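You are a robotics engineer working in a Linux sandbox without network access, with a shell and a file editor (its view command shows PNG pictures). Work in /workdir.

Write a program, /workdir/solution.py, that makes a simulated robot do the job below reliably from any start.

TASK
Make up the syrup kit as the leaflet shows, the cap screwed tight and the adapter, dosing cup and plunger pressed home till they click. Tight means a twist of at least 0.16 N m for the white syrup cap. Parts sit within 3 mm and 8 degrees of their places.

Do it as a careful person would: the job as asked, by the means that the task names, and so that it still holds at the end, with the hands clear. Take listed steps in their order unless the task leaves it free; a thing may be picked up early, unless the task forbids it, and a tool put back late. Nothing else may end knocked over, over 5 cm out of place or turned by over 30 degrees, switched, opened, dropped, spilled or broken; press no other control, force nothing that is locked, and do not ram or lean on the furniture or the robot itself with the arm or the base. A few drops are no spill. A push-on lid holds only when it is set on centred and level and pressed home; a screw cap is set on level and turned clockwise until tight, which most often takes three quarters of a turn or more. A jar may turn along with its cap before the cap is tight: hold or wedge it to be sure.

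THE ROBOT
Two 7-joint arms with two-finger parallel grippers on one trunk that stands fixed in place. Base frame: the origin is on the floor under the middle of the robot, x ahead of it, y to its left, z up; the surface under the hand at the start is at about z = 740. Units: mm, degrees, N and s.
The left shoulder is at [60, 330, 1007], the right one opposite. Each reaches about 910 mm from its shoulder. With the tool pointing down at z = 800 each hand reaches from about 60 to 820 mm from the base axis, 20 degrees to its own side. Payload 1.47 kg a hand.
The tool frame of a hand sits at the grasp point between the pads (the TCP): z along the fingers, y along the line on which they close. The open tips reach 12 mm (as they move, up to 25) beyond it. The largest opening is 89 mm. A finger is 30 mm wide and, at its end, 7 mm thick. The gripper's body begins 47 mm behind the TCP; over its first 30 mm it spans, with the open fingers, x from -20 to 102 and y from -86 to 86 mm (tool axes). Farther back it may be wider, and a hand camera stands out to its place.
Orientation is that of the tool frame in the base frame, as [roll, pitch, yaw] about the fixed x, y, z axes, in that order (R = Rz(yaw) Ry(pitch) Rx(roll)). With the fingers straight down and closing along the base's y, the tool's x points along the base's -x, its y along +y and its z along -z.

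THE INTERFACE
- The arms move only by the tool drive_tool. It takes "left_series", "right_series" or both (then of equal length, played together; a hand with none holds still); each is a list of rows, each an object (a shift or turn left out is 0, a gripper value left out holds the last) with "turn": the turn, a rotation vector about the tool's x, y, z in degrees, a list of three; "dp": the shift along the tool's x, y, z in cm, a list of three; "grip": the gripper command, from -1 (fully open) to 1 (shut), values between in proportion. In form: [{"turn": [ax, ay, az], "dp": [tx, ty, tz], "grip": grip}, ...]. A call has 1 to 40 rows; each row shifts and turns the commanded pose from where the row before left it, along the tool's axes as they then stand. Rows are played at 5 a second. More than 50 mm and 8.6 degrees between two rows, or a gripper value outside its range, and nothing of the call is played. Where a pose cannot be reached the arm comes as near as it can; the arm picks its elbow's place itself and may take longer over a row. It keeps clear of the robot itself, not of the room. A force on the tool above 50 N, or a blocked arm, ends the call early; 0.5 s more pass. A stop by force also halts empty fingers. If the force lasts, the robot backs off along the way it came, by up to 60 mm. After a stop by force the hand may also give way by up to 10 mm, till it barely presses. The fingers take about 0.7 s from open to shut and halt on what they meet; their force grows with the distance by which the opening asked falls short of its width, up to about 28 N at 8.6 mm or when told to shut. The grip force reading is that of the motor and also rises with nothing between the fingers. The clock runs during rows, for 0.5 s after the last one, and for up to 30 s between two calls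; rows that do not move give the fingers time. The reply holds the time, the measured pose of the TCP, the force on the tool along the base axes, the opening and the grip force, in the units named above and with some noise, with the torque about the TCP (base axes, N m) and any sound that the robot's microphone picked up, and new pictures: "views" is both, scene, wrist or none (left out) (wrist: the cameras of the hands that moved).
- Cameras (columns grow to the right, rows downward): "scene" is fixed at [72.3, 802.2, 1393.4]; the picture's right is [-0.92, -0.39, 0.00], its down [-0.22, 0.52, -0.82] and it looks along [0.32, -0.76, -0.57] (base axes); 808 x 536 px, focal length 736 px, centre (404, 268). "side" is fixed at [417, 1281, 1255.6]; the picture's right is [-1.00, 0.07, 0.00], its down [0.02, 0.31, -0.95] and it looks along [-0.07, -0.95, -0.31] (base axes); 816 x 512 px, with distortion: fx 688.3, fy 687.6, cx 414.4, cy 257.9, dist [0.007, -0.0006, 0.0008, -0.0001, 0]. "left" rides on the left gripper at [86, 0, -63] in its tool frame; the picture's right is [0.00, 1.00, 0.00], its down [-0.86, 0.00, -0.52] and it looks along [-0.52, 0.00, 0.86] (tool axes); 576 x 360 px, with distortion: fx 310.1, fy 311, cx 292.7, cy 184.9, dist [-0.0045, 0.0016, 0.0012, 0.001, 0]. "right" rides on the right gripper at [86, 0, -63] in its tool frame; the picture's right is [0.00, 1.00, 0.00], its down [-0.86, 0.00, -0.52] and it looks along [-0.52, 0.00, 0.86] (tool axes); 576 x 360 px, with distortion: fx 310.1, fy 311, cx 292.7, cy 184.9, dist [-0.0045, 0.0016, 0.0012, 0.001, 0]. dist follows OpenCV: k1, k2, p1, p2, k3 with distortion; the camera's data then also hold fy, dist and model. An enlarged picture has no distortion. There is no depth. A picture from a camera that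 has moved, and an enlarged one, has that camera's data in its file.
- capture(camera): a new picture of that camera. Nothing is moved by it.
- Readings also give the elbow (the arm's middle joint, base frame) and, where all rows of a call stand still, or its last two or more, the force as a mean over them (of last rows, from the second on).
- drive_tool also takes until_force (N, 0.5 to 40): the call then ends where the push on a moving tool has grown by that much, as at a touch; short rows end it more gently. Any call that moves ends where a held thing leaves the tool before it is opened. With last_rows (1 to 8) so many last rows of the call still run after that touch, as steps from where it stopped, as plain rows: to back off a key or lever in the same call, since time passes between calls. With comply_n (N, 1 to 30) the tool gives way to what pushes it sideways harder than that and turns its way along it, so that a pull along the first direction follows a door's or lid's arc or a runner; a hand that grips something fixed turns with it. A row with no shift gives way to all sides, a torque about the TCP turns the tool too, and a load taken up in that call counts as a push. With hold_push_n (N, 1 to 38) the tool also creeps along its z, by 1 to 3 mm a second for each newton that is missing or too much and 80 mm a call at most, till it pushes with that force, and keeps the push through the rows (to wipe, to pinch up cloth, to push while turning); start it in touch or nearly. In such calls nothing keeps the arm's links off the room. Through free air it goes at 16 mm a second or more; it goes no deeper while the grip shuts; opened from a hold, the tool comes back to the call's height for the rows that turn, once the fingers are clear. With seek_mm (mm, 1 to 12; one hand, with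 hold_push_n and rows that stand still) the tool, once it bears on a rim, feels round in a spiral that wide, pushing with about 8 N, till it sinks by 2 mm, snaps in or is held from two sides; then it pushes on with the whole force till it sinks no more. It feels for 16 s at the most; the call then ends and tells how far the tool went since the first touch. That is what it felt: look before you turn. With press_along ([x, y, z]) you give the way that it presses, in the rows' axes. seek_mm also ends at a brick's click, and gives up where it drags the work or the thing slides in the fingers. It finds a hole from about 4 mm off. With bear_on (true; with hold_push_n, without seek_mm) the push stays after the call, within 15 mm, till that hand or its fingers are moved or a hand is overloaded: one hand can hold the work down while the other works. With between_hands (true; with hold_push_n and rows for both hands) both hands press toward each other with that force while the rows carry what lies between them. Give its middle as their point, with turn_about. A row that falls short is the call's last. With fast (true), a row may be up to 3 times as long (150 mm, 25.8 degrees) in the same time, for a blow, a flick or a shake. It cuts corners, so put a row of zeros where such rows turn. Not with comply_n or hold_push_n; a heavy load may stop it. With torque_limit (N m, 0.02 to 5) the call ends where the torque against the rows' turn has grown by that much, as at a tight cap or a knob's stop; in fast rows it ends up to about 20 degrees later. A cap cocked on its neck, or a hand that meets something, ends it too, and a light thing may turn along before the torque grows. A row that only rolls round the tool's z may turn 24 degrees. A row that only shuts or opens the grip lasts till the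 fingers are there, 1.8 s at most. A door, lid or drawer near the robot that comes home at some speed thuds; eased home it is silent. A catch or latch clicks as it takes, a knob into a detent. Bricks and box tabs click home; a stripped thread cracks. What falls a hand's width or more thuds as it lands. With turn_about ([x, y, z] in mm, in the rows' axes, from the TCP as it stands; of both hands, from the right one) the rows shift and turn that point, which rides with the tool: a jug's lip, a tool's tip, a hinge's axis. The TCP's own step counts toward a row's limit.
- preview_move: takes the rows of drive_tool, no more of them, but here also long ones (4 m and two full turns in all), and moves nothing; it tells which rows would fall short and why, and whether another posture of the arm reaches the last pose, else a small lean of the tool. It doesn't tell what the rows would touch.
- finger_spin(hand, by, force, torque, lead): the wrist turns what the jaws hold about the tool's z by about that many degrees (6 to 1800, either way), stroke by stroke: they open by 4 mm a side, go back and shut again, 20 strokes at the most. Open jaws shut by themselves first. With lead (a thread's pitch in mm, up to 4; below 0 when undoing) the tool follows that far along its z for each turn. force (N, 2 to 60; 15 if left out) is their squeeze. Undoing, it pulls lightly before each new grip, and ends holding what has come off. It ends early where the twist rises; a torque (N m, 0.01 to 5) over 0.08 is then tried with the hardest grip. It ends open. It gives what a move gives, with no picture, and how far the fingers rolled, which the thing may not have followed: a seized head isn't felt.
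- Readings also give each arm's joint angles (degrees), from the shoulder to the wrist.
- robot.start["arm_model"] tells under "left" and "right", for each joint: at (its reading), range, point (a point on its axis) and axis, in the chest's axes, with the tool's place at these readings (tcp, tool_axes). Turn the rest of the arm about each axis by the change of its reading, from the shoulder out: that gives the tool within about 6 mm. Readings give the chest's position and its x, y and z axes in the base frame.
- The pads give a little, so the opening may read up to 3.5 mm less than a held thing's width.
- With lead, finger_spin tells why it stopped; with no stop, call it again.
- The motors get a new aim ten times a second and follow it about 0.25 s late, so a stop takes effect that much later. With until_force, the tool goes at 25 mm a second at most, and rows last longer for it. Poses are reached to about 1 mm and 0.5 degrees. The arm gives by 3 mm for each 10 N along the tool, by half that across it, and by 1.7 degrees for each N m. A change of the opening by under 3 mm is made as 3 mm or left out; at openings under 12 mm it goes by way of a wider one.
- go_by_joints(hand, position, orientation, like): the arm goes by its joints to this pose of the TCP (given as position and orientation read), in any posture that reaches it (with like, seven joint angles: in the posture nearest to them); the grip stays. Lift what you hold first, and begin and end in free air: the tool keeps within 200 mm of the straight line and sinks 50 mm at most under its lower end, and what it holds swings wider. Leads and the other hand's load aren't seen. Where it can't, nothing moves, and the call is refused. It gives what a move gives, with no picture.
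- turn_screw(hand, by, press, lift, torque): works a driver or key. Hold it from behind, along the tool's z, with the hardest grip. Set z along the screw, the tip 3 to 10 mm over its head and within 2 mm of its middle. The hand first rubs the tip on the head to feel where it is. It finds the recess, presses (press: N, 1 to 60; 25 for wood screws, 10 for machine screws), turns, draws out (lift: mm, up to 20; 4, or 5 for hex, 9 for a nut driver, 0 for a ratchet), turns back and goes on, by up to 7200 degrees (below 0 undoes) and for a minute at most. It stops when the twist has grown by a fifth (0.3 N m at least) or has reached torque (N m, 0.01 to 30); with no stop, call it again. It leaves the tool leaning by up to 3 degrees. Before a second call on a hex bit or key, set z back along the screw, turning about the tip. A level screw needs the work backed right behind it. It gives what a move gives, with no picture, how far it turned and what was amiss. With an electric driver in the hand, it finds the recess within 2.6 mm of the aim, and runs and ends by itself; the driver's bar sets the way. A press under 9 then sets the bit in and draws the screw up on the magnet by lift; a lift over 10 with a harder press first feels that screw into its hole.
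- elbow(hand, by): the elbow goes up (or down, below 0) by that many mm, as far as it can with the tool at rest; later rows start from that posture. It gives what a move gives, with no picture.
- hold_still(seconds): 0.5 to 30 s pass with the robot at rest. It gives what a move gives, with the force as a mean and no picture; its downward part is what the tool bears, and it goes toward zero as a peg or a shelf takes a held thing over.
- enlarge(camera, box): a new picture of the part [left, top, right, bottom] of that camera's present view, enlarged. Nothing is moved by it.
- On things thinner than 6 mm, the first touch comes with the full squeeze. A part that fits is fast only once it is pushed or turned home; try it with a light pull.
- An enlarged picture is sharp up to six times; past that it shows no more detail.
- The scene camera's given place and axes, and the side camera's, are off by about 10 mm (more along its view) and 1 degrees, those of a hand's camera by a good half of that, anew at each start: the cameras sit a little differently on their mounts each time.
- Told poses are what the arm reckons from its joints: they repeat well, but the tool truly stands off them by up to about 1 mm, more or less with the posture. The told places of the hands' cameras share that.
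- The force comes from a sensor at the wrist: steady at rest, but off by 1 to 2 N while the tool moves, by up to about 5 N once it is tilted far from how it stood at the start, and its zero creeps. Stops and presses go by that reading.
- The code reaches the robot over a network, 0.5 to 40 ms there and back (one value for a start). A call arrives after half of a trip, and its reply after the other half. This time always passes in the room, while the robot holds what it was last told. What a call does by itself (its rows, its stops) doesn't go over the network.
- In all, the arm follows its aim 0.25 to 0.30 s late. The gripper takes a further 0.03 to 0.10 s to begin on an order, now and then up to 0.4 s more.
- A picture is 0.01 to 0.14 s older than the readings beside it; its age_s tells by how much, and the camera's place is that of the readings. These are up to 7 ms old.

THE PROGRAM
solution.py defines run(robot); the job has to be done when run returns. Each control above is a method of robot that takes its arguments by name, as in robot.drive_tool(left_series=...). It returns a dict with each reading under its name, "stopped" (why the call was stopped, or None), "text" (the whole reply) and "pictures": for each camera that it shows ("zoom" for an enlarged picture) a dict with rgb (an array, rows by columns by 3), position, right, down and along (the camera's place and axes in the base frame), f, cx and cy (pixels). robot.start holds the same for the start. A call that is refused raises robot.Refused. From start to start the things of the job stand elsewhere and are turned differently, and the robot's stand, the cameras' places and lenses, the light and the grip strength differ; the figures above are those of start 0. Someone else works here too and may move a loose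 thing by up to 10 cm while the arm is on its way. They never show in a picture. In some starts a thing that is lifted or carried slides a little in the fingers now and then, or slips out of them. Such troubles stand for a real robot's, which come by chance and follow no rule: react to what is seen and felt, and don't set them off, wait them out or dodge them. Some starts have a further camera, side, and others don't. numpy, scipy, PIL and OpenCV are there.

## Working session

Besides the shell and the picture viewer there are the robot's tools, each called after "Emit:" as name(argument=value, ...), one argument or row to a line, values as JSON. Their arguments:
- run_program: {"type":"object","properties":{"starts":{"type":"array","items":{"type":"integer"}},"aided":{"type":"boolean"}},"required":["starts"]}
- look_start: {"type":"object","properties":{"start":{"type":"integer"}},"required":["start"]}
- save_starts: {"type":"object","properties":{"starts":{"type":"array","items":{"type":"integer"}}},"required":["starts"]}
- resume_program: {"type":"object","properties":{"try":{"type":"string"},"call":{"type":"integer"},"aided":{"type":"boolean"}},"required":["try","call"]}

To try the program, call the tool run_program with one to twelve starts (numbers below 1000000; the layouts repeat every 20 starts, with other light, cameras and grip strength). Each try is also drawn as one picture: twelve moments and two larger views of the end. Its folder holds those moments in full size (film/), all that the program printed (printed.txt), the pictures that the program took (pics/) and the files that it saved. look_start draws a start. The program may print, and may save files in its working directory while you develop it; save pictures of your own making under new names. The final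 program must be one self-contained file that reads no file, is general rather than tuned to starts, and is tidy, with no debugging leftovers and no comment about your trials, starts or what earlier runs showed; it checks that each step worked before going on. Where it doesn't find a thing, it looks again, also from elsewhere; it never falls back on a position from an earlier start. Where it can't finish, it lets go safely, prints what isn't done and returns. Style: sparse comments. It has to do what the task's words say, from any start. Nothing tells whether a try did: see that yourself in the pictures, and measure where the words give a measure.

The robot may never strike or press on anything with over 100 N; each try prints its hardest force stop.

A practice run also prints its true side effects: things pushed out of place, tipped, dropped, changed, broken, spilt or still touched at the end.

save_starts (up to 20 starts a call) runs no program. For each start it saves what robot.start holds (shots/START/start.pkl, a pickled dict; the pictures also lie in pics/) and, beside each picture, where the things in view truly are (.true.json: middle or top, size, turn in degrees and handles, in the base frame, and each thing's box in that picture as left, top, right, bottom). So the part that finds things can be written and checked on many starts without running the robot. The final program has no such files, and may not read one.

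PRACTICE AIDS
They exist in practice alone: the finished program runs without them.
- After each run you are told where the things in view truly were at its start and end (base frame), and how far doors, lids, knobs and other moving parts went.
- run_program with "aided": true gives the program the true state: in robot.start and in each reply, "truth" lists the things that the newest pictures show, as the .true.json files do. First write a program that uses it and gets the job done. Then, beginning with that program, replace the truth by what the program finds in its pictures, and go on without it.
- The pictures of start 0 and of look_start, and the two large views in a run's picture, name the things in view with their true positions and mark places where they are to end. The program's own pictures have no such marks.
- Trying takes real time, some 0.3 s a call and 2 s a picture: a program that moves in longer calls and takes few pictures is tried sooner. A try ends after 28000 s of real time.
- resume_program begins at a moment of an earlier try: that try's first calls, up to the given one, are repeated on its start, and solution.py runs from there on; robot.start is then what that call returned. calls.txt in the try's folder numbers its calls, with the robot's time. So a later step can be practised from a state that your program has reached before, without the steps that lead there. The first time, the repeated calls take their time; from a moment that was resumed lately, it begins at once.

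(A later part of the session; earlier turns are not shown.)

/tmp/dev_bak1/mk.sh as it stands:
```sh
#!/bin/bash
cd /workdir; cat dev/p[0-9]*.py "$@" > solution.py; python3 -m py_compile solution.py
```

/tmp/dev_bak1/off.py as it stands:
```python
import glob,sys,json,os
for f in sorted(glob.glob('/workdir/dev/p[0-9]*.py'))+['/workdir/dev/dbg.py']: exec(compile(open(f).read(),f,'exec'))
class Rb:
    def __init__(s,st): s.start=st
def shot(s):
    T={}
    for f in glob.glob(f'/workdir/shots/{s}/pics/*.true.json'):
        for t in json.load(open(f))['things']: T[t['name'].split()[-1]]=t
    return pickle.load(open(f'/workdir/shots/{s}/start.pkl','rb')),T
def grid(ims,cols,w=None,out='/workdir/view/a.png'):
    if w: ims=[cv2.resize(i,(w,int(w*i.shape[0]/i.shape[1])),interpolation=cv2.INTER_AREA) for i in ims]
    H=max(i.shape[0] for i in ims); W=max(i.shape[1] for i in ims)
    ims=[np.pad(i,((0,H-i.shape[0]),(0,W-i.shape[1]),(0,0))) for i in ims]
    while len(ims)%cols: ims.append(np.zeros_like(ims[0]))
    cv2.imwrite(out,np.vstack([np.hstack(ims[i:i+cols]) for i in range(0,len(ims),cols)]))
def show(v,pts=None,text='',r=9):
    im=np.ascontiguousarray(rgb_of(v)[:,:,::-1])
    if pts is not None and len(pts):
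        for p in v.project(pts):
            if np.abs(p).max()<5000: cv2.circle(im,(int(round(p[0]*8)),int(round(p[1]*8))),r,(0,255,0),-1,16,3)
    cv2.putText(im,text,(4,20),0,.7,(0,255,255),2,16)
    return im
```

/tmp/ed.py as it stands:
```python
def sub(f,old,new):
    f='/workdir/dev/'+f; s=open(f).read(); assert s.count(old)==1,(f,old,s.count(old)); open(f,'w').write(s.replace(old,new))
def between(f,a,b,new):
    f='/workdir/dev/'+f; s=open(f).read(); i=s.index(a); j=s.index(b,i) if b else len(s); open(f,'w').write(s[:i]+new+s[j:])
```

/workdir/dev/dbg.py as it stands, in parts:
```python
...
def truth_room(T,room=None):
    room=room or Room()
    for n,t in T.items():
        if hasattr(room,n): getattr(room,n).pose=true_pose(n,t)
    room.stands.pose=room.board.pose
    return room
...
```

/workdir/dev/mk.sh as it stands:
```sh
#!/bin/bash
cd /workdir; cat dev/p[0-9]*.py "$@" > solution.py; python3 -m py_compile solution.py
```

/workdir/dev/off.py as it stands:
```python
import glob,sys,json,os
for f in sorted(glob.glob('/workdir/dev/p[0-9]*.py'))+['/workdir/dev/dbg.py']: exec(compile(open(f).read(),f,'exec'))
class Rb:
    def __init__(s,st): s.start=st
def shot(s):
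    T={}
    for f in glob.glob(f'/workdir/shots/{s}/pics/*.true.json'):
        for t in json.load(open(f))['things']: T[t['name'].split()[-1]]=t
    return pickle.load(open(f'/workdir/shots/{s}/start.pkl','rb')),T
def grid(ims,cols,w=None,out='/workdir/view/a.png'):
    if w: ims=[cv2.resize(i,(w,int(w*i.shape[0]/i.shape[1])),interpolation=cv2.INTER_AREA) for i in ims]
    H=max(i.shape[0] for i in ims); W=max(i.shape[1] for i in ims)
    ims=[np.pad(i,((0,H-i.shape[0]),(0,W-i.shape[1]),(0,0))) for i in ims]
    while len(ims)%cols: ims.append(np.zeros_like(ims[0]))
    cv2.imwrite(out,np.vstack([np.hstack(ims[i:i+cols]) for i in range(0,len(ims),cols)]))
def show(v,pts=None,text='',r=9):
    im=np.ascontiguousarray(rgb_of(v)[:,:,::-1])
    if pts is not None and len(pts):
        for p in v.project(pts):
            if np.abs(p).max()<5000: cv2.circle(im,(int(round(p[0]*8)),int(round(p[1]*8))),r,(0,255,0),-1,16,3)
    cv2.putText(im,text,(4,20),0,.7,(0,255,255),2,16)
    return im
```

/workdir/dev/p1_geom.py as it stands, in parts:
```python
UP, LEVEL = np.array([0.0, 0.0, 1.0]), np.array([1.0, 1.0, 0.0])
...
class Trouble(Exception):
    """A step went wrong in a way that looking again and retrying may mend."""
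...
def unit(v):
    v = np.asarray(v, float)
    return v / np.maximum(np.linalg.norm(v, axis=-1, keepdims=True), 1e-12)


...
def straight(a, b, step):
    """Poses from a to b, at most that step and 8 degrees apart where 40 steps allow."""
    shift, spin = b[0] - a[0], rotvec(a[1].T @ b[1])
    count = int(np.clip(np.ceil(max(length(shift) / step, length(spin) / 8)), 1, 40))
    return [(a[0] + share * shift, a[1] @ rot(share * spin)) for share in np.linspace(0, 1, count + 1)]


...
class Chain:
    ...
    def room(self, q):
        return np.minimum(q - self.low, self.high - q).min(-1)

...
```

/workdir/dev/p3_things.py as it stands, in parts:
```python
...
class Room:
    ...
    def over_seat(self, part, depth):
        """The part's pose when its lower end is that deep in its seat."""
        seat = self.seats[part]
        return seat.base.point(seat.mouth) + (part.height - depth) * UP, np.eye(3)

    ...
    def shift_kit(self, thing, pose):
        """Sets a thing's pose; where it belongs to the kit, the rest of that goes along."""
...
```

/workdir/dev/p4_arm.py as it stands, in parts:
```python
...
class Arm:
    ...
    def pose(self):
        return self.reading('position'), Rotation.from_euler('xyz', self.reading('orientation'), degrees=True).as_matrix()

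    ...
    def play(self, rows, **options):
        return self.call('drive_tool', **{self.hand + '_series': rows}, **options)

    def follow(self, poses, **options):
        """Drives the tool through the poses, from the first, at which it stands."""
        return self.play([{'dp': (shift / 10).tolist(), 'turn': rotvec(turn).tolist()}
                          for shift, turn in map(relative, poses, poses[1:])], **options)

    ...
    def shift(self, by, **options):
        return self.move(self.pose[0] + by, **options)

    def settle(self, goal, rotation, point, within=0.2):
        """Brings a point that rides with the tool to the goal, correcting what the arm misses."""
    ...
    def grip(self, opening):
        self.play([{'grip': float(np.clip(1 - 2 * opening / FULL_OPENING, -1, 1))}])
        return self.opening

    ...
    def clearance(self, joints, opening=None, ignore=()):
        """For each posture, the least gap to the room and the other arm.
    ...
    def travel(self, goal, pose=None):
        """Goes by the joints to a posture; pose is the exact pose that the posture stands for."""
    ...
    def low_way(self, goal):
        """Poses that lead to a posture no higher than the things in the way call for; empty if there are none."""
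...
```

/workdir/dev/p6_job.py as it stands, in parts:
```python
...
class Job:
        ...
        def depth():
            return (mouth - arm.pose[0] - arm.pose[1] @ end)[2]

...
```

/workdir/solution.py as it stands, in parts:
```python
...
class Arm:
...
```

```bash
cd /workdir; cat > /tmp/e14.py <<'EOF'
exec(open('/tmp/ed.py').read())
between('p6_job.py','        def depth():','    def install','''        def offset():
            return arm.pose[0] + arm.pose[1] @ end - mouth

        def is_in():
            return -offset()[2] > seat.enough

        def lower(force, step):
            return arm.shift(-(offset()[2] + seat.depth + 9) * UP, step=step, until_force=force)

        # The barrel stands loosely and would be dragged along, so the plunger taps for its bore.
        taps = [(2, 0), (-2, 0), (0, 2), (0, -2), (4, 0), (-4, 0)] if part is room.plunger else []
        for tap in (0, 0), *taps:
            arm.settle(mouth + unit(R.T[:2] * LEVEL).T @ tap + 5 * UP, R, end)
            touched = lower(3, 2) and (is_in() or lower(4 if taps else 7, 1))
            if is_in():
                break
        if not is_in() and not taps:
            arm.play([{}] * 3, hold_push_n=8, seek_mm=3.5, press_along=(-UP @ arm.pose[1]).tolist())
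        if not is_in() or not touched:
            raise Trouble(f'the {part.name} did not go into its place')
        room.shift_kit(seat.base, (seat.base.pose[0] + offset() * LEVEL, seat.base.pose[1]))
        part.pose = room.over_seat(part, min(-offset()[2], seat.depth))

''')
EOF
python3 /tmp/e14.py; dev/mk.sh dev/dbg.py dev/dbg2.py; python3 - <<'EOF'
exec(open('/workdir/dev/off.py').read())
st,T=shot(109); job=Job(Rb(st)); a=job.arms[1]; truth_room(T,job.room); print(a.clearance(np.zeros((0,7))))
EOF
```

```text
[]
```

Emit:
run_program(
  starts=[109,201,202,210,200,213,214,218,208,211],
)

```text
start 109: the program ran to its end; ended at 770 s after 568 calls; force stops 0; side effects: none; picture: runs/041_start109/film.png
truly, at the start (base frame, mm): beige kit holder middle [511.0, -20.0, 766.0], turned -89.0 degrees; brown syrup bottle middle [605.0, 101.0, 795.0], turned 51.0 degrees; oral syringe barrel middle [455.0, -4.0, 758.0], turned -1.0 degrees; teal neck adapter middle [508.0, 157.0, 754.0], turned 47.0 degrees; white syrup cap middle [342.0, -22.0, 758.0], turned 38.0 degrees; clear dosing cup middle [404.0, -267.0, 759.0], turned 30.0 degrees; purple plunger middle [444.0, -196.0, 788.0], turned -89.0 degrees; syrup work board middle [481.0, -20.0, 757.0], turned -89.0 degrees; syrup leaflet middle [826.0, -58.0, 873.0], turned -84.0 degrees
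truly, at the end (base frame, mm): beige kit holder middle [516.0, -20.0, 766.0], turned -92.0 degrees; brown syrup bottle middle [517.0, 2.0, 799.0], turned 16.0 degrees; oral syringe barrel middle [515.0, -53.0, 790.0], turned 164.0 degrees; teal neck adapter middle [517.0, 2.0, 841.0], turned -7.0 degrees; white syrup cap middle [517.0, 2.0, 841.0], turned 164.0 degrees; clear dosing cup middle [517.0, 2.0, 842.0], turned 48.0 degrees; purple plunger middle [515.0, -53.0, 803.0], turned -72.0 degrees
The kit is made up.

start 201: the program ran to its end; ended at 718 s after 547 calls; force stops 0; side effects: none; picture: runs/041_start201/film.png
truly, at the start (base frame, mm): beige kit holder middle [411.0, -91.0, 766.0], turned -86.0 degrees; brown syrup bottle middle [504.0, -94.0, 795.0], turned -26.0 degrees; oral syringe barrel middle [528.0, 41.0, 755.0], turned 41.0 degrees; teal neck adapter middle [432.0, -178.0, 754.0], turned -78.0 degrees; white syrup cap middle [332.0, -109.0, 758.0], turned 62.0 degrees; clear dosing cup middle [486.0, -347.0, 759.0], turned -117.0 degrees; purple plunger middle [354.0, -270.0, 788.0], turned -86.0 degrees; syrup leaflet middle [673.0, -6.0, 873.0], turned -89.0 degrees; syrup work board middle [381.0, -93.0, 757.0], turned -86.0 degrees
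truly, at the end (base frame, mm): beige kit holder middle [412.0, -86.0, 766.0], turned -90.0 degrees; brown syrup bottle middle [413.0, -64.0, 799.0], turned 147.0 degrees; oral syringe barrel middle [412.0, -120.0, 790.0], turned -104.0 degrees; teal neck adapter middle [413.0, -64.0, 841.0], turned 65.0 degrees; white syrup cap middle [413.0, -64.0, 841.0], turned 96.0 degrees; clear dosing cup middle [413.0, -64.0, 842.0], turned -88.0 degrees; purple plunger middle [412.0, -120.0, 803.0], turned -71.0 degrees; syrup work board middle [381.0, -93.0, 757.0], turned -86.0 degrees
The kit is made up.

start 202: the program ran to its end; ended at 712 s after 527 calls; force stops 0; side effects: none; picture: runs/041_start202/film.png
truly, at the start (base frame, mm): beige kit holder middle [584.0, -128.0, 766.0], turned -91.0 degrees; brown syrup bottle middle [685.0, -202.0, 795.0], turned 12.0 degrees; oral syringe barrel middle [612.0, -344.0, 758.0], turned 126.0 degrees; teal neck adapter middle [621.0, 143.0, 754.0], turned -53.0 degrees; white syrup cap middle [455.0, -39.0, 758.0], turned -70.0 degrees; clear dosing cup middle [611.0, -415.0, 759.0], turned 85.0 degrees; purple plunger middle [509.0, -301.0, 788.0], turned -91.0 degrees; syrup work board middle [554.0, -127.0, 757.0], turned -91.0 degrees
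truly, at the end (base frame, mm): beige kit holder middle [585.0, -129.0, 766.0], turned -94.0 degrees; brown syrup bottle middle [588.0, -107.0, 799.0], turned -34.0 degrees; oral syringe barrel middle [583.0, -162.0, 790.0], turned -139.0 degrees; teal neck adapter middle [588.0, -107.0, 841.0], turned -138.0 degrees; white syrup cap middle [588.0, -107.0, 841.0], turned 60.0 degrees; clear dosing cup middle [588.0, -107.0, 842.0], turned 130.0 degrees; purple plunger middle [583.0, -162.0, 803.0], turned -77.0 degrees
The kit is made up.

start 210: the program ran to its end; ended at 675 s after 515 calls; force stops 0; side effects: none; picture: runs/041_start210/film.png
truly, at the start (base frame, mm): beige kit holder middle [419.0, -191.0, 766.0], turned -94.0 degrees; brown syrup bottle middle [282.0, -110.0, 795.0], turned 127.0 degrees; oral syringe barrel middle [514.0, -176.0, 758.0], turned -167.0 degrees; teal neck adapter middle [447.0, -274.0, 754.0], turned 85.0 degrees; white syrup cap middle [490.0, 87.0, 758.0], turned 55.0 degrees; clear dosing cup middle [517.0, -369.0, 759.0], turned 178.0 degrees; purple plunger middle [336.0, -360.0, 788.0], turned -94.0 degrees; syrup leaflet middle [724.0, -119.0, 873.0], turned -102.0 degrees; syrup work board middle [389.0, -189.0, 757.0], turned -94.0 degrees
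truly, at the end (base frame, mm): beige kit holder middle [422.0, -190.0, 766.0], turned -96.0 degrees; brown syrup bottle middle [425.0, -169.0, 799.0], turned 90.0 degrees; oral syringe barrel middle [419.0, -224.0, 790.0], turned 170.0 degrees; teal neck adapter middle [425.0, -169.0, 841.0], turned 167.0 degrees; white syrup cap middle [425.0, -169.0, 841.0], turned -150.0 degrees; clear dosing cup middle [425.0, -169.0, 842.0], turned -152.0 degrees; purple plunger middle [419.0, -224.0, 803.0], turned -80.0 degrees; syrup work board middle [389.0, -188.0, 757.0], turned -94.0 degrees
The kit is made up.

start 200: the program ran to its end; ended at 907 s after 675 calls; force stops 0; side effects: none; picture: runs/041_start200/film.png
truly, at the start (base frame, mm): beige kit holder middle [421.0, 50.0, 766.0], turned -89.0 degrees; brown syrup bottle middle [322.0, 169.0, 795.0], turned 101.0 degrees; oral syringe barrel middle [283.0, 34.0, 758.0], turned -140.0 degrees; teal neck adapter middle [507.0, 226.0, 754.0], turned 49.0 degrees; white syrup cap middle [401.0, 362.0, 758.0], turned -125.0 degrees; clear dosing cup middle [551.0, -127.0, 756.0], turned 5.0 degrees; purple plunger middle [353.0, -126.0, 788.0], turned -89.0 degrees; red tape gun middle [499.0, 785.0, 769.0], turned 0.0 degrees; syrup work board middle [391.0, 49.0, 757.0], turned -89.0 degrees; syrup leaflet middle [709.0, 1.0, 873.0], turned -88.0 degrees; brown order carton right bottom flap middle [403.0, 995.0, 745.0], turned to -0.0 degrees (shut 90.0, open 0.0)
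truly, at the end (base frame, mm): beige kit holder middle [421.0, 51.0, 766.0], turned -93.0 degrees; brown syrup bottle middle [423.0, 72.0, 799.0], turned -131.0 degrees; oral syringe barrel middle [418.0, 16.0, 790.0], turned -135.0 degrees; teal neck adapter middle [423.0, 72.0, 841.0], turned 147.0 degrees; white syrup cap middle [423.0, 72.0, 841.0], turned 114.0 degrees; clear dosing cup middle [423.0, 72.0, 842.0], turned -102.0 degrees; purple plunger middle [418.0, 15.0, 803.0], turned -74.0 degrees
truly, parts that move: brown order carton right bottom flap turns from 90 (shut) to 0 (open) degrees: -0 at the start, -0 to -0 on the way, -0 at the end
Setback: the bottle slipped out of the fingers
The kit is made up.

start 213: the program ran to its end; ended at 687 s after 520 calls; force stops 0; side effects: none; picture: runs/041_start213/film.png
truly, at the start (base frame, mm): beige kit holder middle [485.0, -5.0, 766.0], turned -88.0 degrees; brown syrup bottle middle [511.0, 245.0, 795.0], turned -70.0 degrees; oral syringe barrel middle [475.0, 193.0, 758.0], turned 93.0 degrees; teal neck adapter middle [359.0, 113.0, 754.0], turned 152.0 degrees; white syrup cap middle [595.0, 154.0, 758.0], turned -168.0 degrees; clear dosing cup middle [573.0, -319.0, 759.0], turned -178.0 degrees; purple plunger middle [419.0, -182.0, 788.0], turned -88.0 degrees; syrup work board middle [455.0, -6.0, 757.0], turned -88.0 degrees; red tape gun middle [548.0, 736.0, 769.0], turned 0.0 degrees
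truly, at the end (base frame, mm): beige kit holder middle [487.0, -7.0, 766.0], turned -90.0 degrees; brown syrup bottle middle [488.0, 15.0, 799.0], turned -112.0 degrees; oral syringe barrel middle [486.0, -42.0, 790.0], turned 134.0 degrees; teal neck adapter middle [488.0, 15.0, 841.0], turned 126.0 degrees; white syrup cap middle [488.0, 15.0, 841.0], turned -20.0 degrees; clear dosing cup middle [488.0, 15.0, 842.0], turned -121.0 degrees; purple plunger middle [486.0, -42.0, 803.0], turned -89.0 degrees
The kit is made up.

start 214: the program ran to its end; ended at 757 s after 564 calls; force stops 0; side effects: none; picture: runs/041_start214/film.png
truly, at the start (base frame, mm): beige kit holder middle [521.0, 116.0, 766.0], turned -87.0 degrees; brown syrup bottle middle [362.0, 126.0, 795.0], turned 58.0 degrees; oral syringe barrel middle [582.0, 72.0, 758.0], turned -146.0 degrees; teal neck adapter middle [584.0, 272.0, 754.0], turned -51.0 degrees; white syrup cap middle [471.0, 256.0, 758.0], turned 115.0 degrees; clear dosing cup middle [452.0, 152.0, 759.0], turned 76.0 degrees; purple plunger middle [459.0, -62.0, 788.0], turned -87.0 degrees; syrup work board middle [491.0, 114.0, 757.0], turned -87.0 degrees
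truly, at the end (base frame, mm): beige kit holder middle [521.0, 112.0, 766.0], turned -88.0 degrees; brown syrup bottle middle [521.0, 133.0, 799.0], turned 16.0 degrees; oral syringe barrel middle [522.0, 78.0, 790.0], turned 119.0 degrees; teal neck adapter middle [521.0, 133.0, 841.0], turned -138.0 degrees; white syrup cap middle [521.0, 133.0, 841.0], turned -111.0 degrees; clear dosing cup middle [521.0, 133.0, 842.0], turned 41.0 degrees; purple plunger middle [522.0, 78.0, 803.0], turned -72.0 degrees
The kit is made up.

start 218: the program ran to its end; ended at 736 s after 569 calls; force stops 0; side effects: none; picture: runs/041_start218/film.png
truly, at the start (base frame, mm): beige kit holder middle [466.0, 176.0, 766.0], turned -87.0 degrees; brown syrup bottle middle [389.0, 287.0, 795.0], turned 174.0 degrees; oral syringe barrel middle [544.0, 49.0, 758.0], turned 150.0 degrees; teal neck adapter middle [592.0, 216.0, 750.0], turned 5.0 degrees; white syrup cap middle [575.0, 169.0, 758.0], turned -15.0 degrees; clear dosing cup middle [445.0, 73.0, 759.0], turned -10.0 degrees; purple plunger middle [406.0, -3.0, 788.0], turned -87.0 degrees; syrup leaflet middle [742.0, 28.0, 873.0], turned -87.0 degrees; syrup work board middle [436.0, 174.0, 757.0], turned -87.0 degrees
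truly, at the end (base frame, mm): beige kit holder middle [467.0, 175.0, 766.0], turned -88.0 degrees; brown syrup bottle middle [468.0, 196.0, 799.0], turned 137.0 degrees; oral syringe barrel middle [469.0, 140.0, 790.0], turned -164.0 degrees; teal neck adapter middle [468.0, 196.0, 841.0], turned 113.0 degrees; white syrup cap middle [468.0, 196.0, 841.0], turned 167.0 degrees; clear dosing cup middle [468.0, 196.0, 842.0], turned -56.0 degrees; purple plunger middle [469.0, 140.0, 803.0], turned -72.0 degrees; syrup work board middle [436.0, 174.0, 757.0], turned -87.0 degrees
The kit is made up.

start 208: the program ran to its end; ended at 674 s after 518 calls; force stops 0; side effects: none; picture: runs/041_start208/film.png
truly, at the start (base frame, mm): beige kit holder middle [465.0, 126.0, 766.0], turned -91.0 degrees; brown syrup bottle middle [457.0, 6.0, 795.0], turned 152.0 degrees; oral syringe barrel middle [627.0, 144.0, 750.0], turned -21.0 degrees; teal neck adapter middle [429.0, 420.0, 754.0], turned -100.0 degrees; white syrup cap middle [549.0, 408.0, 758.0], turned -21.0 degrees; clear dosing cup middle [311.0, -39.0, 759.0], turned -127.0 degrees; purple plunger middle [391.0, -48.0, 788.0], turned -91.0 degrees; syrup work board middle [435.0, 127.0, 757.0], turned -91.0 degrees; syrup leaflet middle [744.0, 25.0, 873.0], turned -92.0 degrees
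truly, at the end (base frame, mm): beige kit holder middle [468.0, 124.0, 766.0], turned -94.0 degrees; brown syrup bottle middle [470.0, 146.0, 799.0], turned 2.0 degrees; oral syringe barrel middle [465.0, 90.0, 790.0], turned 70.0 degrees; teal neck adapter middle [470.0, 146.0, 841.0], turned 49.0 degrees; white syrup cap middle [470.0, 146.0, 841.0], turned -43.0 degrees; clear dosing cup middle [470.0, 146.0, 842.0], turned -129.0 degrees; purple plunger middle [465.0, 90.0, 803.0], turned -76.0 degrees; syrup work board middle [435.0, 126.0, 757.0], turned -91.0 degrees
The kit is made up.

start 211: the program ran to its end; ended at 796 s after 605 calls; force stops 0; side effects: none; picture: runs/041_start211/film.png
truly, at the start (base frame, mm): beige kit holder middle [534.0, -117.0, 766.0], turned -87.0 degrees; brown syrup bottle middle [564.0, 170.0, 795.0], turned 32.0 degrees; oral syringe barrel middle [611.0, -78.0, 758.0], turned 108.0 degrees; teal neck adapter middle [405.0, 43.0, 754.0], turned 174.0 degrees; white syrup cap middle [651.0, 80.0, 756.0], turned 105.0 degrees; clear dosing cup middle [377.0, -327.0, 759.0], turned 170.0 degrees; purple plunger middle [472.0, -295.0, 788.0], turned -87.0 degrees; syrup work board middle [504.0, -118.0, 757.0], turned -87.0 degrees
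truly, at the end (base frame, mm): beige kit holder middle [537.0, -114.0, 766.0], turned -89.0 degrees; brown syrup bottle middle [538.0, -91.0, 799.0], turned -19.0 degrees; oral syringe barrel middle [537.0, -147.0, 790.0], turned -166.0 degrees; teal neck adapter middle [538.0, -91.0, 841.0], turned 137.0 degrees; white syrup cap middle [538.0, -91.0, 841.0], turned 123.0 degrees; clear dosing cup middle [538.0, -91.0, 842.0], turned -162.0 degrees; purple plunger middle [537.0, -147.0, 803.0], turned -72.0 degrees
The kit is made up.
```

```bash
cd /workdir; cat > dev/inj.py <<'EOF'
_ferry=Arm.ferry; DROP={}
def _ferry2(self,goal):
    if not DROP:
        rng=np.random.default_rng(int(abs(self.robot.start['left_position'][0]*1000+self.robot.start['right_position'][1]*10)))
        DROP['rng']=rng
        for n in CHOOSE(rng): DROP[n]=rng.uniform(0.15,1.0)
    f=DROP.pop(self.part.name,None)
    if f:
        poses=[self.pose]
        for pose in self.low_way(goal): poses+=straight(poses[-1],pose,20)[1:]
        if len(poses)==1: self.travel(goal)
        poses=poses[:int(len(poses)*f)+1]
        for first in range(0,len(poses)-1,40): self.follow(poses[first:first+41])
        print('INJECT',self.part.name,'%.2f'%f,self.pose[0])
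        self.grip(self.opening+8); self.grip(0)
    _ferry(self,goal)
Arm.ferry=_ferry2
def CHOOSE(rng): return ['plunger',rng.choice(['barrel','cup','cap','adapter','bottle'])]
EOF
dev/mk.sh dev/dbg.py dev/dbg2.py dev/inj.py
```

```text
(no output)
```

Emit:
run_program(
  starts=[300,301,302,303,304,305,306,307],
  aided=true,
)

```text
start 300: the program ran to its end; ended at 2001 s after 1863 calls; force stops 0; side effects: none; picture: runs/042_start300/film.png
truly, at the start (base frame, mm): beige kit holder middle [421.0, 50.0, 766.0], turned -89.0 degrees; brown syrup bottle middle [322.0, 169.0, 795.0], turned 101.0 degrees; oral syringe barrel middle [283.0, 34.0, 758.0], turned -140.0 degrees; teal neck adapter middle [507.0, 226.0, 754.0], turned 49.0 degrees; white syrup cap middle [401.0, 362.0, 758.0], turned -125.0 degrees; clear dosing cup middle [551.0, -127.0, 756.0], turned 5.0 degrees; purple plunger middle [353.0, -126.0, 788.0], turned -89.0 degrees; syrup leaflet middle [709.0, 1.0, 873.0], turned -88.0 degrees; syrup work board middle [391.0, 50.0, 757.0], turned -89.0 degrees
truly, at the end (base frame, mm): beige kit holder middle [422.0, 50.0, 766.0], turned -94.0 degrees; brown syrup bottle middle [425.0, 72.0, 799.0], turned -178.0 degrees; oral syringe barrel middle [428.0, 19.0, 792.0], turned 127.0 degrees; teal neck adapter middle [425.0, 72.0, 841.0], turned 114.0 degrees; white syrup cap middle [425.0, 72.0, 841.0], turned 115.0 degrees; clear dosing cup middle [425.0, 72.0, 842.0], turned -101.0 degrees; purple plunger middle [353.0, -126.0, 788.0], turned -89.0 degrees
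Setback: the barrel slipped out of the fingers
Setback: there is no way to take the barrel
Setback: there is no way to take the barrel
Setback: there is no way to take the barrel
Setback: there is no way to take the barrel
Setback: there is no way to take the barrel
Setback: there is no way to take the barrel
Setback: there is no way to take the barrel
Setback: there is no way to take the barrel
Setback: there is no way to take the barrel
Setback: there is no way to take the barrel
Setback: there is no way to take the barrel
Setback: there is no way to take the barrel
Setback: there is no way to take the barrel
Not done: barrel, plunger

start 301: the program ran to its end; ended at 1245 s after 1092 calls; force stops 0; side effects: none; picture: runs/042_start301/film.png
truly, at the start (base frame, mm): beige kit holder middle [411.0, -91.0, 766.0], turned -86.0 degrees; brown syrup bottle middle [504.0, -94.0, 795.0], turned -26.0 degrees; oral syringe barrel middle [528.0, 41.0, 755.0], turned 41.0 degrees; teal neck adapter middle [431.0, -178.0, 754.0], turned -78.0 degrees; white syrup cap middle [332.0, -110.0, 758.0], turned 62.0 degrees; clear dosing cup middle [486.0, -347.0, 759.0], turned -117.0 degrees; purple plunger middle [354.0, -270.0, 788.0], turned -86.0 degrees; syrup leaflet middle [673.0, -6.0, 873.0], turned -89.0 degrees; syrup work board middle [381.0, -93.0, 757.0], turned -86.0 degrees
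truly, at the end (base frame, mm): beige kit holder middle [413.0, -88.0, 766.0], turned -90.0 degrees; brown syrup bottle middle [414.0, -67.0, 799.0], turned 164.0 degrees; oral syringe barrel middle [414.0, -122.0, 790.0], turned -105.0 degrees; teal neck adapter middle [414.0, -67.0, 841.0], turned -137.0 degrees; white syrup cap middle [414.0, -67.0, 841.0], turned -109.0 degrees; clear dosing cup middle [414.0, -67.0, 842.0], turned -87.0 degrees; purple plunger middle [393.0, -203.0, 788.0], turned -79.0 degrees; syrup work board middle [381.0, -93.0, 757.0], turned -86.0 degrees
Setback: the bottle slipped out of the fingers
Setback: the bottle could not be brought into a good position
Setback: the plunger slipped out of the fingers
Setback: the plunger was not found
Not done: plunger

start 302: the program ran to its end; ended at 911 s after 856 calls; force stops 0; side effects: none; picture: runs/042_start302/film.png
truly, at the start (base frame, mm): beige kit holder middle [584.0, -128.0, 766.0], turned -91.0 degrees; brown syrup bottle middle [685.0, -202.0, 795.0], turned 12.0 degrees; oral syringe barrel middle [612.0, -344.0, 758.0], turned 126.0 degrees; teal neck adapter middle [621.0, 143.0, 754.0], turned -53.0 degrees; white syrup cap middle [455.0, -39.0, 758.0], turned -70.0 degrees; clear dosing cup middle [611.0, -415.0, 759.0], turned 85.0 degrees; purple plunger middle [509.0, -301.0, 788.0], turned -91.0 degrees; syrup work board middle [554.0, -127.0, 757.0], turned -91.0 degrees
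truly, at the end (base frame, mm): beige kit holder middle [587.0, -127.0, 766.0], turned -93.0 degrees; brown syrup bottle middle [590.0, -106.0, 799.0], turned -18.0 degrees; oral syringe barrel middle [586.0, -162.0, 790.0], turned -115.0 degrees; teal neck adapter middle [590.0, -106.0, 841.0], turned -127.0 degrees; white syrup cap middle [590.0, -106.0, 841.0], turned -43.0 degrees; clear dosing cup middle [590.0, -106.0, 842.0], turned 132.0 degrees; purple plunger middle [565.0, -220.0, 788.0], turned -84.0 degrees
Setback: the cap slipped out of the fingers
Setback: the plunger slipped out of the fingers
Setback: the plunger was not found
Not done: plunger

start 303: the program ran to its end; ended at 836 s after 681 calls; force stops 0; side effects: none; picture: runs/042_start303/film.png
truly, at the start (base frame, mm): beige kit holder middle [571.0, -65.0, 766.0], turned -88.0 degrees; brown syrup bottle middle [533.0, 48.0, 795.0], turned 178.0 degrees; oral syringe barrel middle [695.0, -94.0, 755.0], turned 44.0 degrees; teal neck adapter middle [594.0, 214.0, 754.0], turned 43.0 degrees; white syrup cap middle [508.0, 129.0, 758.0], turned 146.0 degrees; clear dosing cup middle [597.0, -283.0, 759.0], turned -39.0 degrees; purple plunger middle [507.0, -243.0, 788.0], turned -88.0 degrees; syrup work board middle [541.0, -67.0, 757.0], turned -88.0 degrees
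truly, at the end (base frame, mm): beige kit holder middle [571.0, -67.0, 766.0], turned -88.0 degrees; brown syrup bottle middle [572.0, -45.0, 799.0], turned 161.0 degrees; oral syringe barrel middle [573.0, -100.0, 790.0], turned -88.0 degrees; teal neck adapter middle [572.0, -45.0, 841.0], turned 10.0 degrees; white syrup cap middle [572.0, -45.0, 841.0], turned -46.0 degrees; clear dosing cup middle [572.0, -45.0, 842.0], turned -9.0 degrees; purple plunger middle [573.0, -100.0, 803.0], turned -50.0 degrees
Setback: the cap slipped out of the fingers
Setback: the plunger slipped out of the fingers
The kit is made up.

start 304: the program ran to its end; ended at 1360 s after 1212 calls; force stops 0; side effects: none; picture: runs/042_start304/film.png
truly, at the start (base frame, mm): beige kit holder middle [519.0, -74.0, 766.0], turned -91.0 degrees; brown syrup bottle middle [419.0, 206.0, 795.0], turned 22.0 degrees; oral syringe barrel middle [607.0, -251.0, 758.0], turned -57.0 degrees; teal neck adapter middle [406.0, 6.0, 754.0], turned -147.0 degrees; white syrup cap middle [609.0, 221.0, 758.0], turned 88.0 degrees; clear dosing cup middle [461.0, -337.0, 759.0], turned 40.0 degrees; purple plunger middle [445.0, -248.0, 788.0], turned -91.0 degrees; syrup work board middle [489.0, -73.0, 757.0], turned -91.0 degrees
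truly, at the end (base frame, mm): beige kit holder middle [522.0, -74.0, 766.0], turned -93.0 degrees; brown syrup bottle middle [525.0, -53.0, 799.0], turned -48.0 degrees; oral syringe barrel middle [521.0, -110.0, 790.0], turned -138.0 degrees; teal neck adapter middle [525.0, -53.0, 841.0], turned 158.0 degrees; white syrup cap middle [525.0, -53.0, 841.0], turned -152.0 degrees; clear dosing cup middle [525.0, -53.0, 842.0], turned 79.0 degrees; purple plunger middle [522.0, -110.0, 803.0], turned -7.0 degrees
Setback: the barrel slipped out of the fingers
Setback: there is no way to take the barrel
Setback: there is no way to take the barrel
Setback: the barrel is not where it was
Setback: the plunger slipped out of the fingers
Setback: the plunger is not where it was
The kit is made up.

start 305: the program ran to its end; ended at 1112 s after 1030 calls; force stops 0; side effects: none; picture: runs/042_start305/film.png
truly, at the start (base frame, mm): beige kit holder middle [512.0, 21.0, 766.0], turned -91.0 degrees; brown syrup bottle middle [521.0, -98.0, 795.0], turned -177.0 degrees; oral syringe barrel middle [387.0, -147.0, 758.0], turned -34.0 degrees; teal neck adapter middle [655.0, -2.0, 746.0], turned -109.0 degrees; white syrup cap middle [451.0, 115.0, 758.0], turned -93.0 degrees; clear dosing cup middle [385.0, -41.0, 759.0], turned 33.0 degrees; purple plunger middle [439.0, -153.0, 788.0], turned -91.0 degrees; syrup work board middle [482.0, 21.0, 757.0], turned -91.0 degrees; syrup leaflet middle [813.0, 37.0, 873.0], turned -84.0 degrees
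truly, at the end (base frame, mm): beige kit holder middle [508.0, 16.0, 766.0], turned -96.0 degrees; brown syrup bottle middle [511.0, 38.0, 799.0], turned 137.0 degrees; oral syringe barrel middle [506.0, -17.0, 790.0], turned -136.0 degrees; teal neck adapter middle [511.0, 38.0, 841.0], turned 162.0 degrees; white syrup cap middle [511.0, 38.0, 841.0], turned 23.0 degrees; clear dosing cup middle [511.0, 38.0, 842.0], turned 44.0 degrees; purple plunger middle [480.0, -92.0, 788.0], turned -93.0 degrees
Setback: the barrel slipped out of the fingers
Setback: the barrel is not where it was
Setback: the plunger slipped out of the fingers
Setback: the plunger was not found
Not done: plunger

start 306: the program ran to its end; ended at 933 s after 853 calls; force stops 0; side effects: none; picture: runs/042_start306/film.png
truly, at the start (base frame, mm): beige kit holder middle [470.0, -107.0, 766.0], turned -88.0 degrees; brown syrup bottle middle [567.0, 40.0, 795.0], turned 159.0 degrees; oral syringe barrel middle [605.0, -279.0, 753.0], turned -42.0 degrees; teal neck adapter middle [505.0, -1.0, 754.0], turned 90.0 degrees; white syrup cap middle [369.0, -28.0, 758.0], turned 128.0 degrees; clear dosing cup middle [476.0, -414.0, 759.0], turned 80.0 degrees; purple plunger middle [406.0, -284.0, 788.0], turned -88.0 degrees; syrup work board middle [440.0, -108.0, 757.0], turned -88.0 degrees
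truly, at the end (base frame, mm): beige kit holder middle [474.0, -106.0, 766.0], turned -90.0 degrees; brown syrup bottle middle [474.0, -84.0, 799.0], turned 127.0 degrees; oral syringe barrel middle [474.0, -139.0, 790.0], turned -173.0 degrees; teal neck adapter middle [475.0, -84.0, 841.0], turned 39.0 degrees; white syrup cap middle [475.0, -84.0, 841.0], turned -94.0 degrees; clear dosing cup middle [475.0, -84.0, 842.0], turned 128.0 degrees; purple plunger middle [424.0, -260.0, 788.0], turned -80.0 degrees
Setback: the bottle slipped out of the fingers
Setback: the plunger slipped out of the fingers
Setback: the plunger was not found
Not done: plunger

start 307: the program ran to its end; ended at 818 s after 672 calls; force stops 0; side effects: none; picture: runs/042_start307/film.png
truly, at the start (base frame, mm): beige kit holder middle [408.0, 171.0, 766.0], turned -89.0 degrees; brown syrup bottle middle [261.0, 404.0, 795.0], turned 171.0 degrees; oral syringe barrel middle [487.0, 84.0, 758.0], turned -166.0 degrees; teal neck adapter middle [288.0, 328.0, 754.0], turned -2.0 degrees; white syrup cap middle [243.0, 160.0, 758.0], turned -74.0 degrees; clear dosing cup middle [450.0, -149.0, 759.0], turned 34.0 degrees; purple plunger middle [342.0, -6.0, 788.0], turned -89.0 degrees; syrup work board middle [378.0, 170.0, 757.0], turned -89.0 degrees; syrup leaflet middle [727.0, 43.0, 873.0], turned -109.0 degrees
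truly, at the end (base frame, mm): beige kit holder middle [410.0, 170.0, 766.0], turned -90.0 degrees; brown syrup bottle middle [412.0, 191.0, 799.0], turned 47.0 degrees; oral syringe barrel middle [409.0, 137.0, 790.0], turned -105.0 degrees; teal neck adapter middle [412.0, 191.0, 841.0], turned -111.0 degrees; white syrup cap middle [412.0, 191.0, 841.0], turned 39.0 degrees; clear dosing cup middle [412.0, 191.0, 842.0], turned 69.0 degrees; purple plunger middle [409.0, 137.0, 803.0], turned -79.0 degrees; syrup work board middle [378.0, 170.0, 757.0], turned -89.0 degrees
Setback: the cup slipped out of the fingers
Setback: the plunger slipped out of the fingers
The kit is made up.
```

```bash
cd /workdir; cat > /tmp/aft.sh <<'EOF'
#!/bin/bash
grep -v -E 'find_holder|   -> \[' runs/$1/log.txt | awk "/$2/{f=1} f" | sed -E 's/ +/ /g; s/look_in_hand/inh/; s/\[ /[/g' | cut -c1-150 | head -${3:-30}
EOF
chmod +x /tmp/aft.sh; /tmp/aft.sh 042_start300 'INJECT barrel' 16; echo; /tmp/aft.sh 042_start304 'INJECT barrel' 44; echo;  /tmp/aft.sh 042_start301 'INJECT bottle' 48 | grep -v -E '^ (adapter|cap|cup|barrel|plunger) '; cat /tmp/sw.py
```

```text
INJECT barrel 0.71 [409.4 -2.7 892.4]
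Setback: the barrel slipped out of the fingers
#442 free_hands
#500 survey 28 views
 barrel [] [0.21 0.2 0.18 0.17] MISSING
 plunger [0.66] [0.66 0.03 0.01] [353.24 -126.34 829.1 ] 0 err [0.24 -0.34 1.1 ] 0.2 
#559 survey 32 views
 barrel [0.53] [0.53 0.21 0.19 0.18] [458.25 41.73 792.42] 90 err [-0.09 -0.14 0.42] 0.5 
#559 pick_up barrel 
Setback: there is no way to take the barrel
#559 free_hands
#605 survey 22 views
 barrel [] [0.22 0.18 0.11 0.1 ] MISSING
 plunger [0.55] [0.55] [352.92 -125.86 829.28] 0 err [-0.08 0.14 1.28] 0.4 
#663 survey 32 views
 barrel [0.51] [0.51 0.49 0.28 0.25] [458.23 41.96 792.58] 90 err [-0.12 0.09 0.58] 0.5 

INJECT barrel 0.18 [542. -119. 894.]
Setback: the barrel slipped out of the fingers
#467 free_hands
#528 survey 29 views
 barrel [] [0.18 0.15 0.15 0.14] MISSING
 plunger [0.77] [0.77] [444.33 -248.17 829.67] 0 err [-0.67 -0.17 1.67] 0.5 
#574 survey 24 views
 barrel [0.49] [0.49 0.38 0.3 0.11] [480.24 -90.31 790.47] 90 err [0.95 -0.77 -0.53] 0.4 
#574 pick_up barrel 
Setback: there is no way to take the barrel
#574 free_hands
#617 survey 22 views
 barrel [] [0.23 0.18 0.12 0.11] MISSING
 plunger [0.56] [0.56] [443.44 -248.54 827.36] 2 err [-1.56 -0.54 -0.64] 2.0 
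#679 survey 32 views
 barrel [0.46] [0.46 0.37 0.36 0.28] [479.77 -89.65 791.31] 90 err [0.49 -0.1 0.31] 0.4 
#679 pick_up barrel 
Setback: there is no way to take the barrel
#679 free_hands
#736 survey 29 views
 barrel [] [0.17 0.16 0.12 0.1 ] MISSING
 plunger [0.74] [0.74] [444.43 -248.33 829.51] 1 err [-0.57 -0.33 1.51] 1.1 
#782 survey 24 views
 barrel [0.36] [0.36 0.28 0.1 0.09] [480.26 -86.76 798.75] 85 err [0.98 2.78 7.75] 5.2 
#782 pick_up barrel 
 #804 look r barrel sup 0.46 [0.48 0.41 0.41 0.53 0.53 0.45 0.45 0.47] moved [-1.49 -1.45 -0.72] 0.3 err [-0.51 1.33 7.02] 5.0
 #811 inh r barrel sup 0.68 [0.49 0.68] moved [-1.48 -1.05 2.76] 3.5 err [-1.01 0.12 3.79] 1.5
#813 put_down right 
 #817 inh r barrel sup 0.51 [0.36 0.51] moved [-2.26 -1.52 5.99] 8.5 err [-1.84 -2.88 -0.4 ] 3.8
 r drive t 946.2 [399.6, -68.9, 788.7] F [-1.0, 0.5, -0.2] Tz 0.03 w 14.8 stop 11 (right): FORCE
 #838 look r barrel sup 0.43 [0.46 0.46 0.46 0.49 0.49 0.39] moved [-0.61 -0.86 -1.66] 5.2 err [-1.95 -2.03 10.84] 5.8
#838 pick_up barrel 
 #860 look r barrel sup 0.38 [0.43 0.47 0.47 0.48 0.48 0.5 0.5 0.47] moved [0. 0. 0.] 0.0 err [-1.95 -2.03 10.84] 5.8
Setback: the barrel is not where it was
#860 free_hands
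#906 survey 22 views
 barrel [0.48] [0.48 0.45 0.41 0.41] [351.96 -69.35 759.75] 85 err [-0.13 -0.35 -0.9 ] 1.2 
 plunger [0.57] [0.57] [443.23 -249.06 828.72] 3 err [-1.77 -1.06 0.72] 2.5 
#906 pick_up barrel 
 #915 look r barrel sup 0.68 [0.81 0.82] moved [-0.95 0.1 1.34] 0.3 err [-1.08 -0.25 0.43] 0.9
 #921 inh r barrel sup 0.89 [0.89 0.89] moved [-0.13 -0.35 -0.11] 0.1 err [-1.17 -0.51 0.84] 0.9
#923 set_in right barrel
 #931 look r holder sup 0.74 [0.53 0.64] moved [-1.86 -0.45 -0.4 ] 0.0 err [-1.46 -0.2 -0.07] 0.0
 #933 inh r barrel sup 0.84 [0.45 0.84] moved [-0.73 -0.94 -5.92] 5.1 err [2.69 -5.91 1.22] 9.8

INJECT bottle 0.62 [439.8 -74.4 914.4]
Setback: the bottle slipped out of the fingers
#159 free_hands
#238 survey 50 views
 bottle [0.4] [0.4 0.4 0.2 0.19] [542.27 -67.82 767.41] 90 err [93.16 6.46 -0.59] 179.7 
#238 pick_up bottle 
 #247 look r bottle sup 0.71 [0.69 0.82] moved [0.7 1.01 2.26] 0.2 err [93.85 7.46 1.67] 179.5
 #252 inh r bottle sup 0.79 [0.7 0.79] moved [1.34 -0.46 0.06] 0.3 err [95.25 8.12 1.92] 179.3
#254 put_down right 
 #259 inh r bottle sup 0.68 [0.55 0.68] moved [0.55 -0.7 1. ] 0.8 err [-92.67 -16.67 0.95] 158.2
 r drive t 371.0 [285.2, -3.8, 785.3] F [0.0, -0.3, -0.2] Tz -0.01 w 39.5 stop 15 (right): FORCE
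 #282 look r bottle sup 0.52 [0.41 0.57 0.57 0.41 0.41 0.54 0.54 0.41] moved [-1.96 0.47 -3.9 ] 1.6 err [-95.56 0.36 6.33] 176.6
#282 pick_up bottle 
 #290 look r bottle sup 0.65 [0.43 0.78] moved [2.59 0.19 -4.87] 2.8 err [-92.96 0.55 1.46] 179.3
 #298 look r bottle sup 0.65 [0.67 0.75] moved [0.06 -0.21 0.26] 0.2 err [-92.9 0.34 1.72] 179.5
 #305 inh r bottle sup 0.76 [0.76 0.76] moved [-0.39 -0.4 0.12] 0.5 err [-93.4 0.84 1.8 ] 179.0
#307 put_down right 
 #311 inh r bottle sup 0.77 [0.77 0.75] moved [-0.56 -0.98 0.27] 0.5 err [-91.46 -13.41 0.86] 160.1
 r drive t 437.2 [284.4, -9.0, 784.6] F [0.2, -0.6, 0.0] Tz 0.0 w 38.4 stop 15 (right): FORCE
 #325 look r bottle sup 0.60 [0.33 0.53] moved [-1.19 -0.61 -6.31] 4.3 err [-93.16 0.71 1.65] 179.2
#325 pick_up bottle 
 #333 look r bottle sup 0.66 [0.65 0.76] moved [-0.05 0.11 -0.23] 0.2 err [-93.21 0.82 1.41] 179.0
 #340 inh r bottle sup 0.76 [0.75 0.76] moved [-0.05 -0.28 0.03] 0.1 err [-93.36 1.1 1.48] 179.1
#342 put_down right 
 #346 inh r bottle sup 0.78 [0.78 0.78] moved [-0.14 -1.1 0.36] 0.3 err [-92.24 -9.65 1.15] 164.3
 r drive t 476.1 [282.5, -8.2, 784.1] F [0.2, -0.2, -0.2] Tz 0.01 w 38.4 stop 15 (right): FORCE
 #360 look r bottle sup 0.63 [0.38 0.54] moved [-0.7 -1.08 -5.77] 4.4 err [-93. -1.29 1.86] 179.5
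Setback: the bottle could not be brought into a good position
#360 free_hands
#424 survey 39 views
 bottle [0.42] [0.42 0.41 0.24 0.24] [223.86 -9.65 765.79] 89 err [-95.13 -2.47 -1.21] 179.4 
#424 pick_up bottle 
 #434 look l bottle sup 0.64 [0.56 0.74] moved [1.88 0.92 2.79] 0.4 err [-93.25 -1.54 1.58] 179.8
 #440 inh l bottle sup 0.72 [0.71 0.72] moved [-0.85 -0.59 0.14] 0.7 err [-93.98 -1.07 1.64] 179.2
#442 put_down left 
 #446 inh l bottle sup 0.78 [0.76 0.78] moved [-1.05 -0.47 0.21] 0.9 err [-91.42 -13.85 1.36] 159.0
 l drive t 585.5 [362.2, 42.1, 786.0] F [0.1, 0.7, 0.1] Tz 0.0 w 38.4 stop 15 (left): FORCE
 #459 look l bottle sup 0.58 [0.32 0.47] moved [-0.41 -0.68 -6.72] 5.2 err [-92.7 0.01 1.85] 179.5
# usage: sw.py RUN idx NAME : wide views + best close-ups of NAME in survey record idx
exec(open('/workdir/dev/off.py').read())
D=[d for d in pickle.load(open(f'/workdir/runs/{sys.argv[1]}/data.pkl','rb')) if d['kind']=='survey']
d=D[int(sys.argv[2])]; name=sys.argv[3]; room=Room()
for n,p in d['state'].items(): getattr(room,n).pose=p
part=getattr(room,name); c=np.array(d['T'][name]['centre'],float) if name in d['T'] else np.array(eval(sys.argv[4]),float)
ims=[]
for w in d['wide']:
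    v=cooked(w); im=show(v); 
    for i,s in enumerate(room.spots(v,110)[:14]):
        p=v.project(s); cv2.putText(im,str(i),(int(p[0])+4,int(p[1])),0,.45,(0,255,0),1,16); cv2.circle(im,p.astype(int).tolist(),2,(0,255,0),-1)
    cv2.circle(im,v.project(c).astype(int).tolist(),30,(0,0,255),1); ims.append(im)
vs=[cooked(w) for w in d['views']]; vs=sorted([v for v in vs if v.shows(c)],key=lambda v:length(v.project(c)-v.size/2))[:5]
for v in vs:
    near=[(m,q) for n,q,m in d['checked'] if n==name and length(part.point(-part.height/2*UP,q)-c)<25]
    m,q=max(near,key=lambda x:x[0]) if near else (0,None)
    ims.append(show(v,part.outline(q,v.eye)[:,0] if q else None,'%.2f'%m,6))
print('true',c,len(D)); 
for n,q,m in d['guesses']:
    if n==name and q and length(part.point(-part.height/2*UP,q)-c)<30: print('guess',q[0],q[1][:,2],'%.2f'%m)
for n,q,m in d['checked']:
    if n==name: print('checked',part.point(-part.height/2*UP,q),q[1][:,2],'%.2f'%m)
grid(ims,3,520)
```

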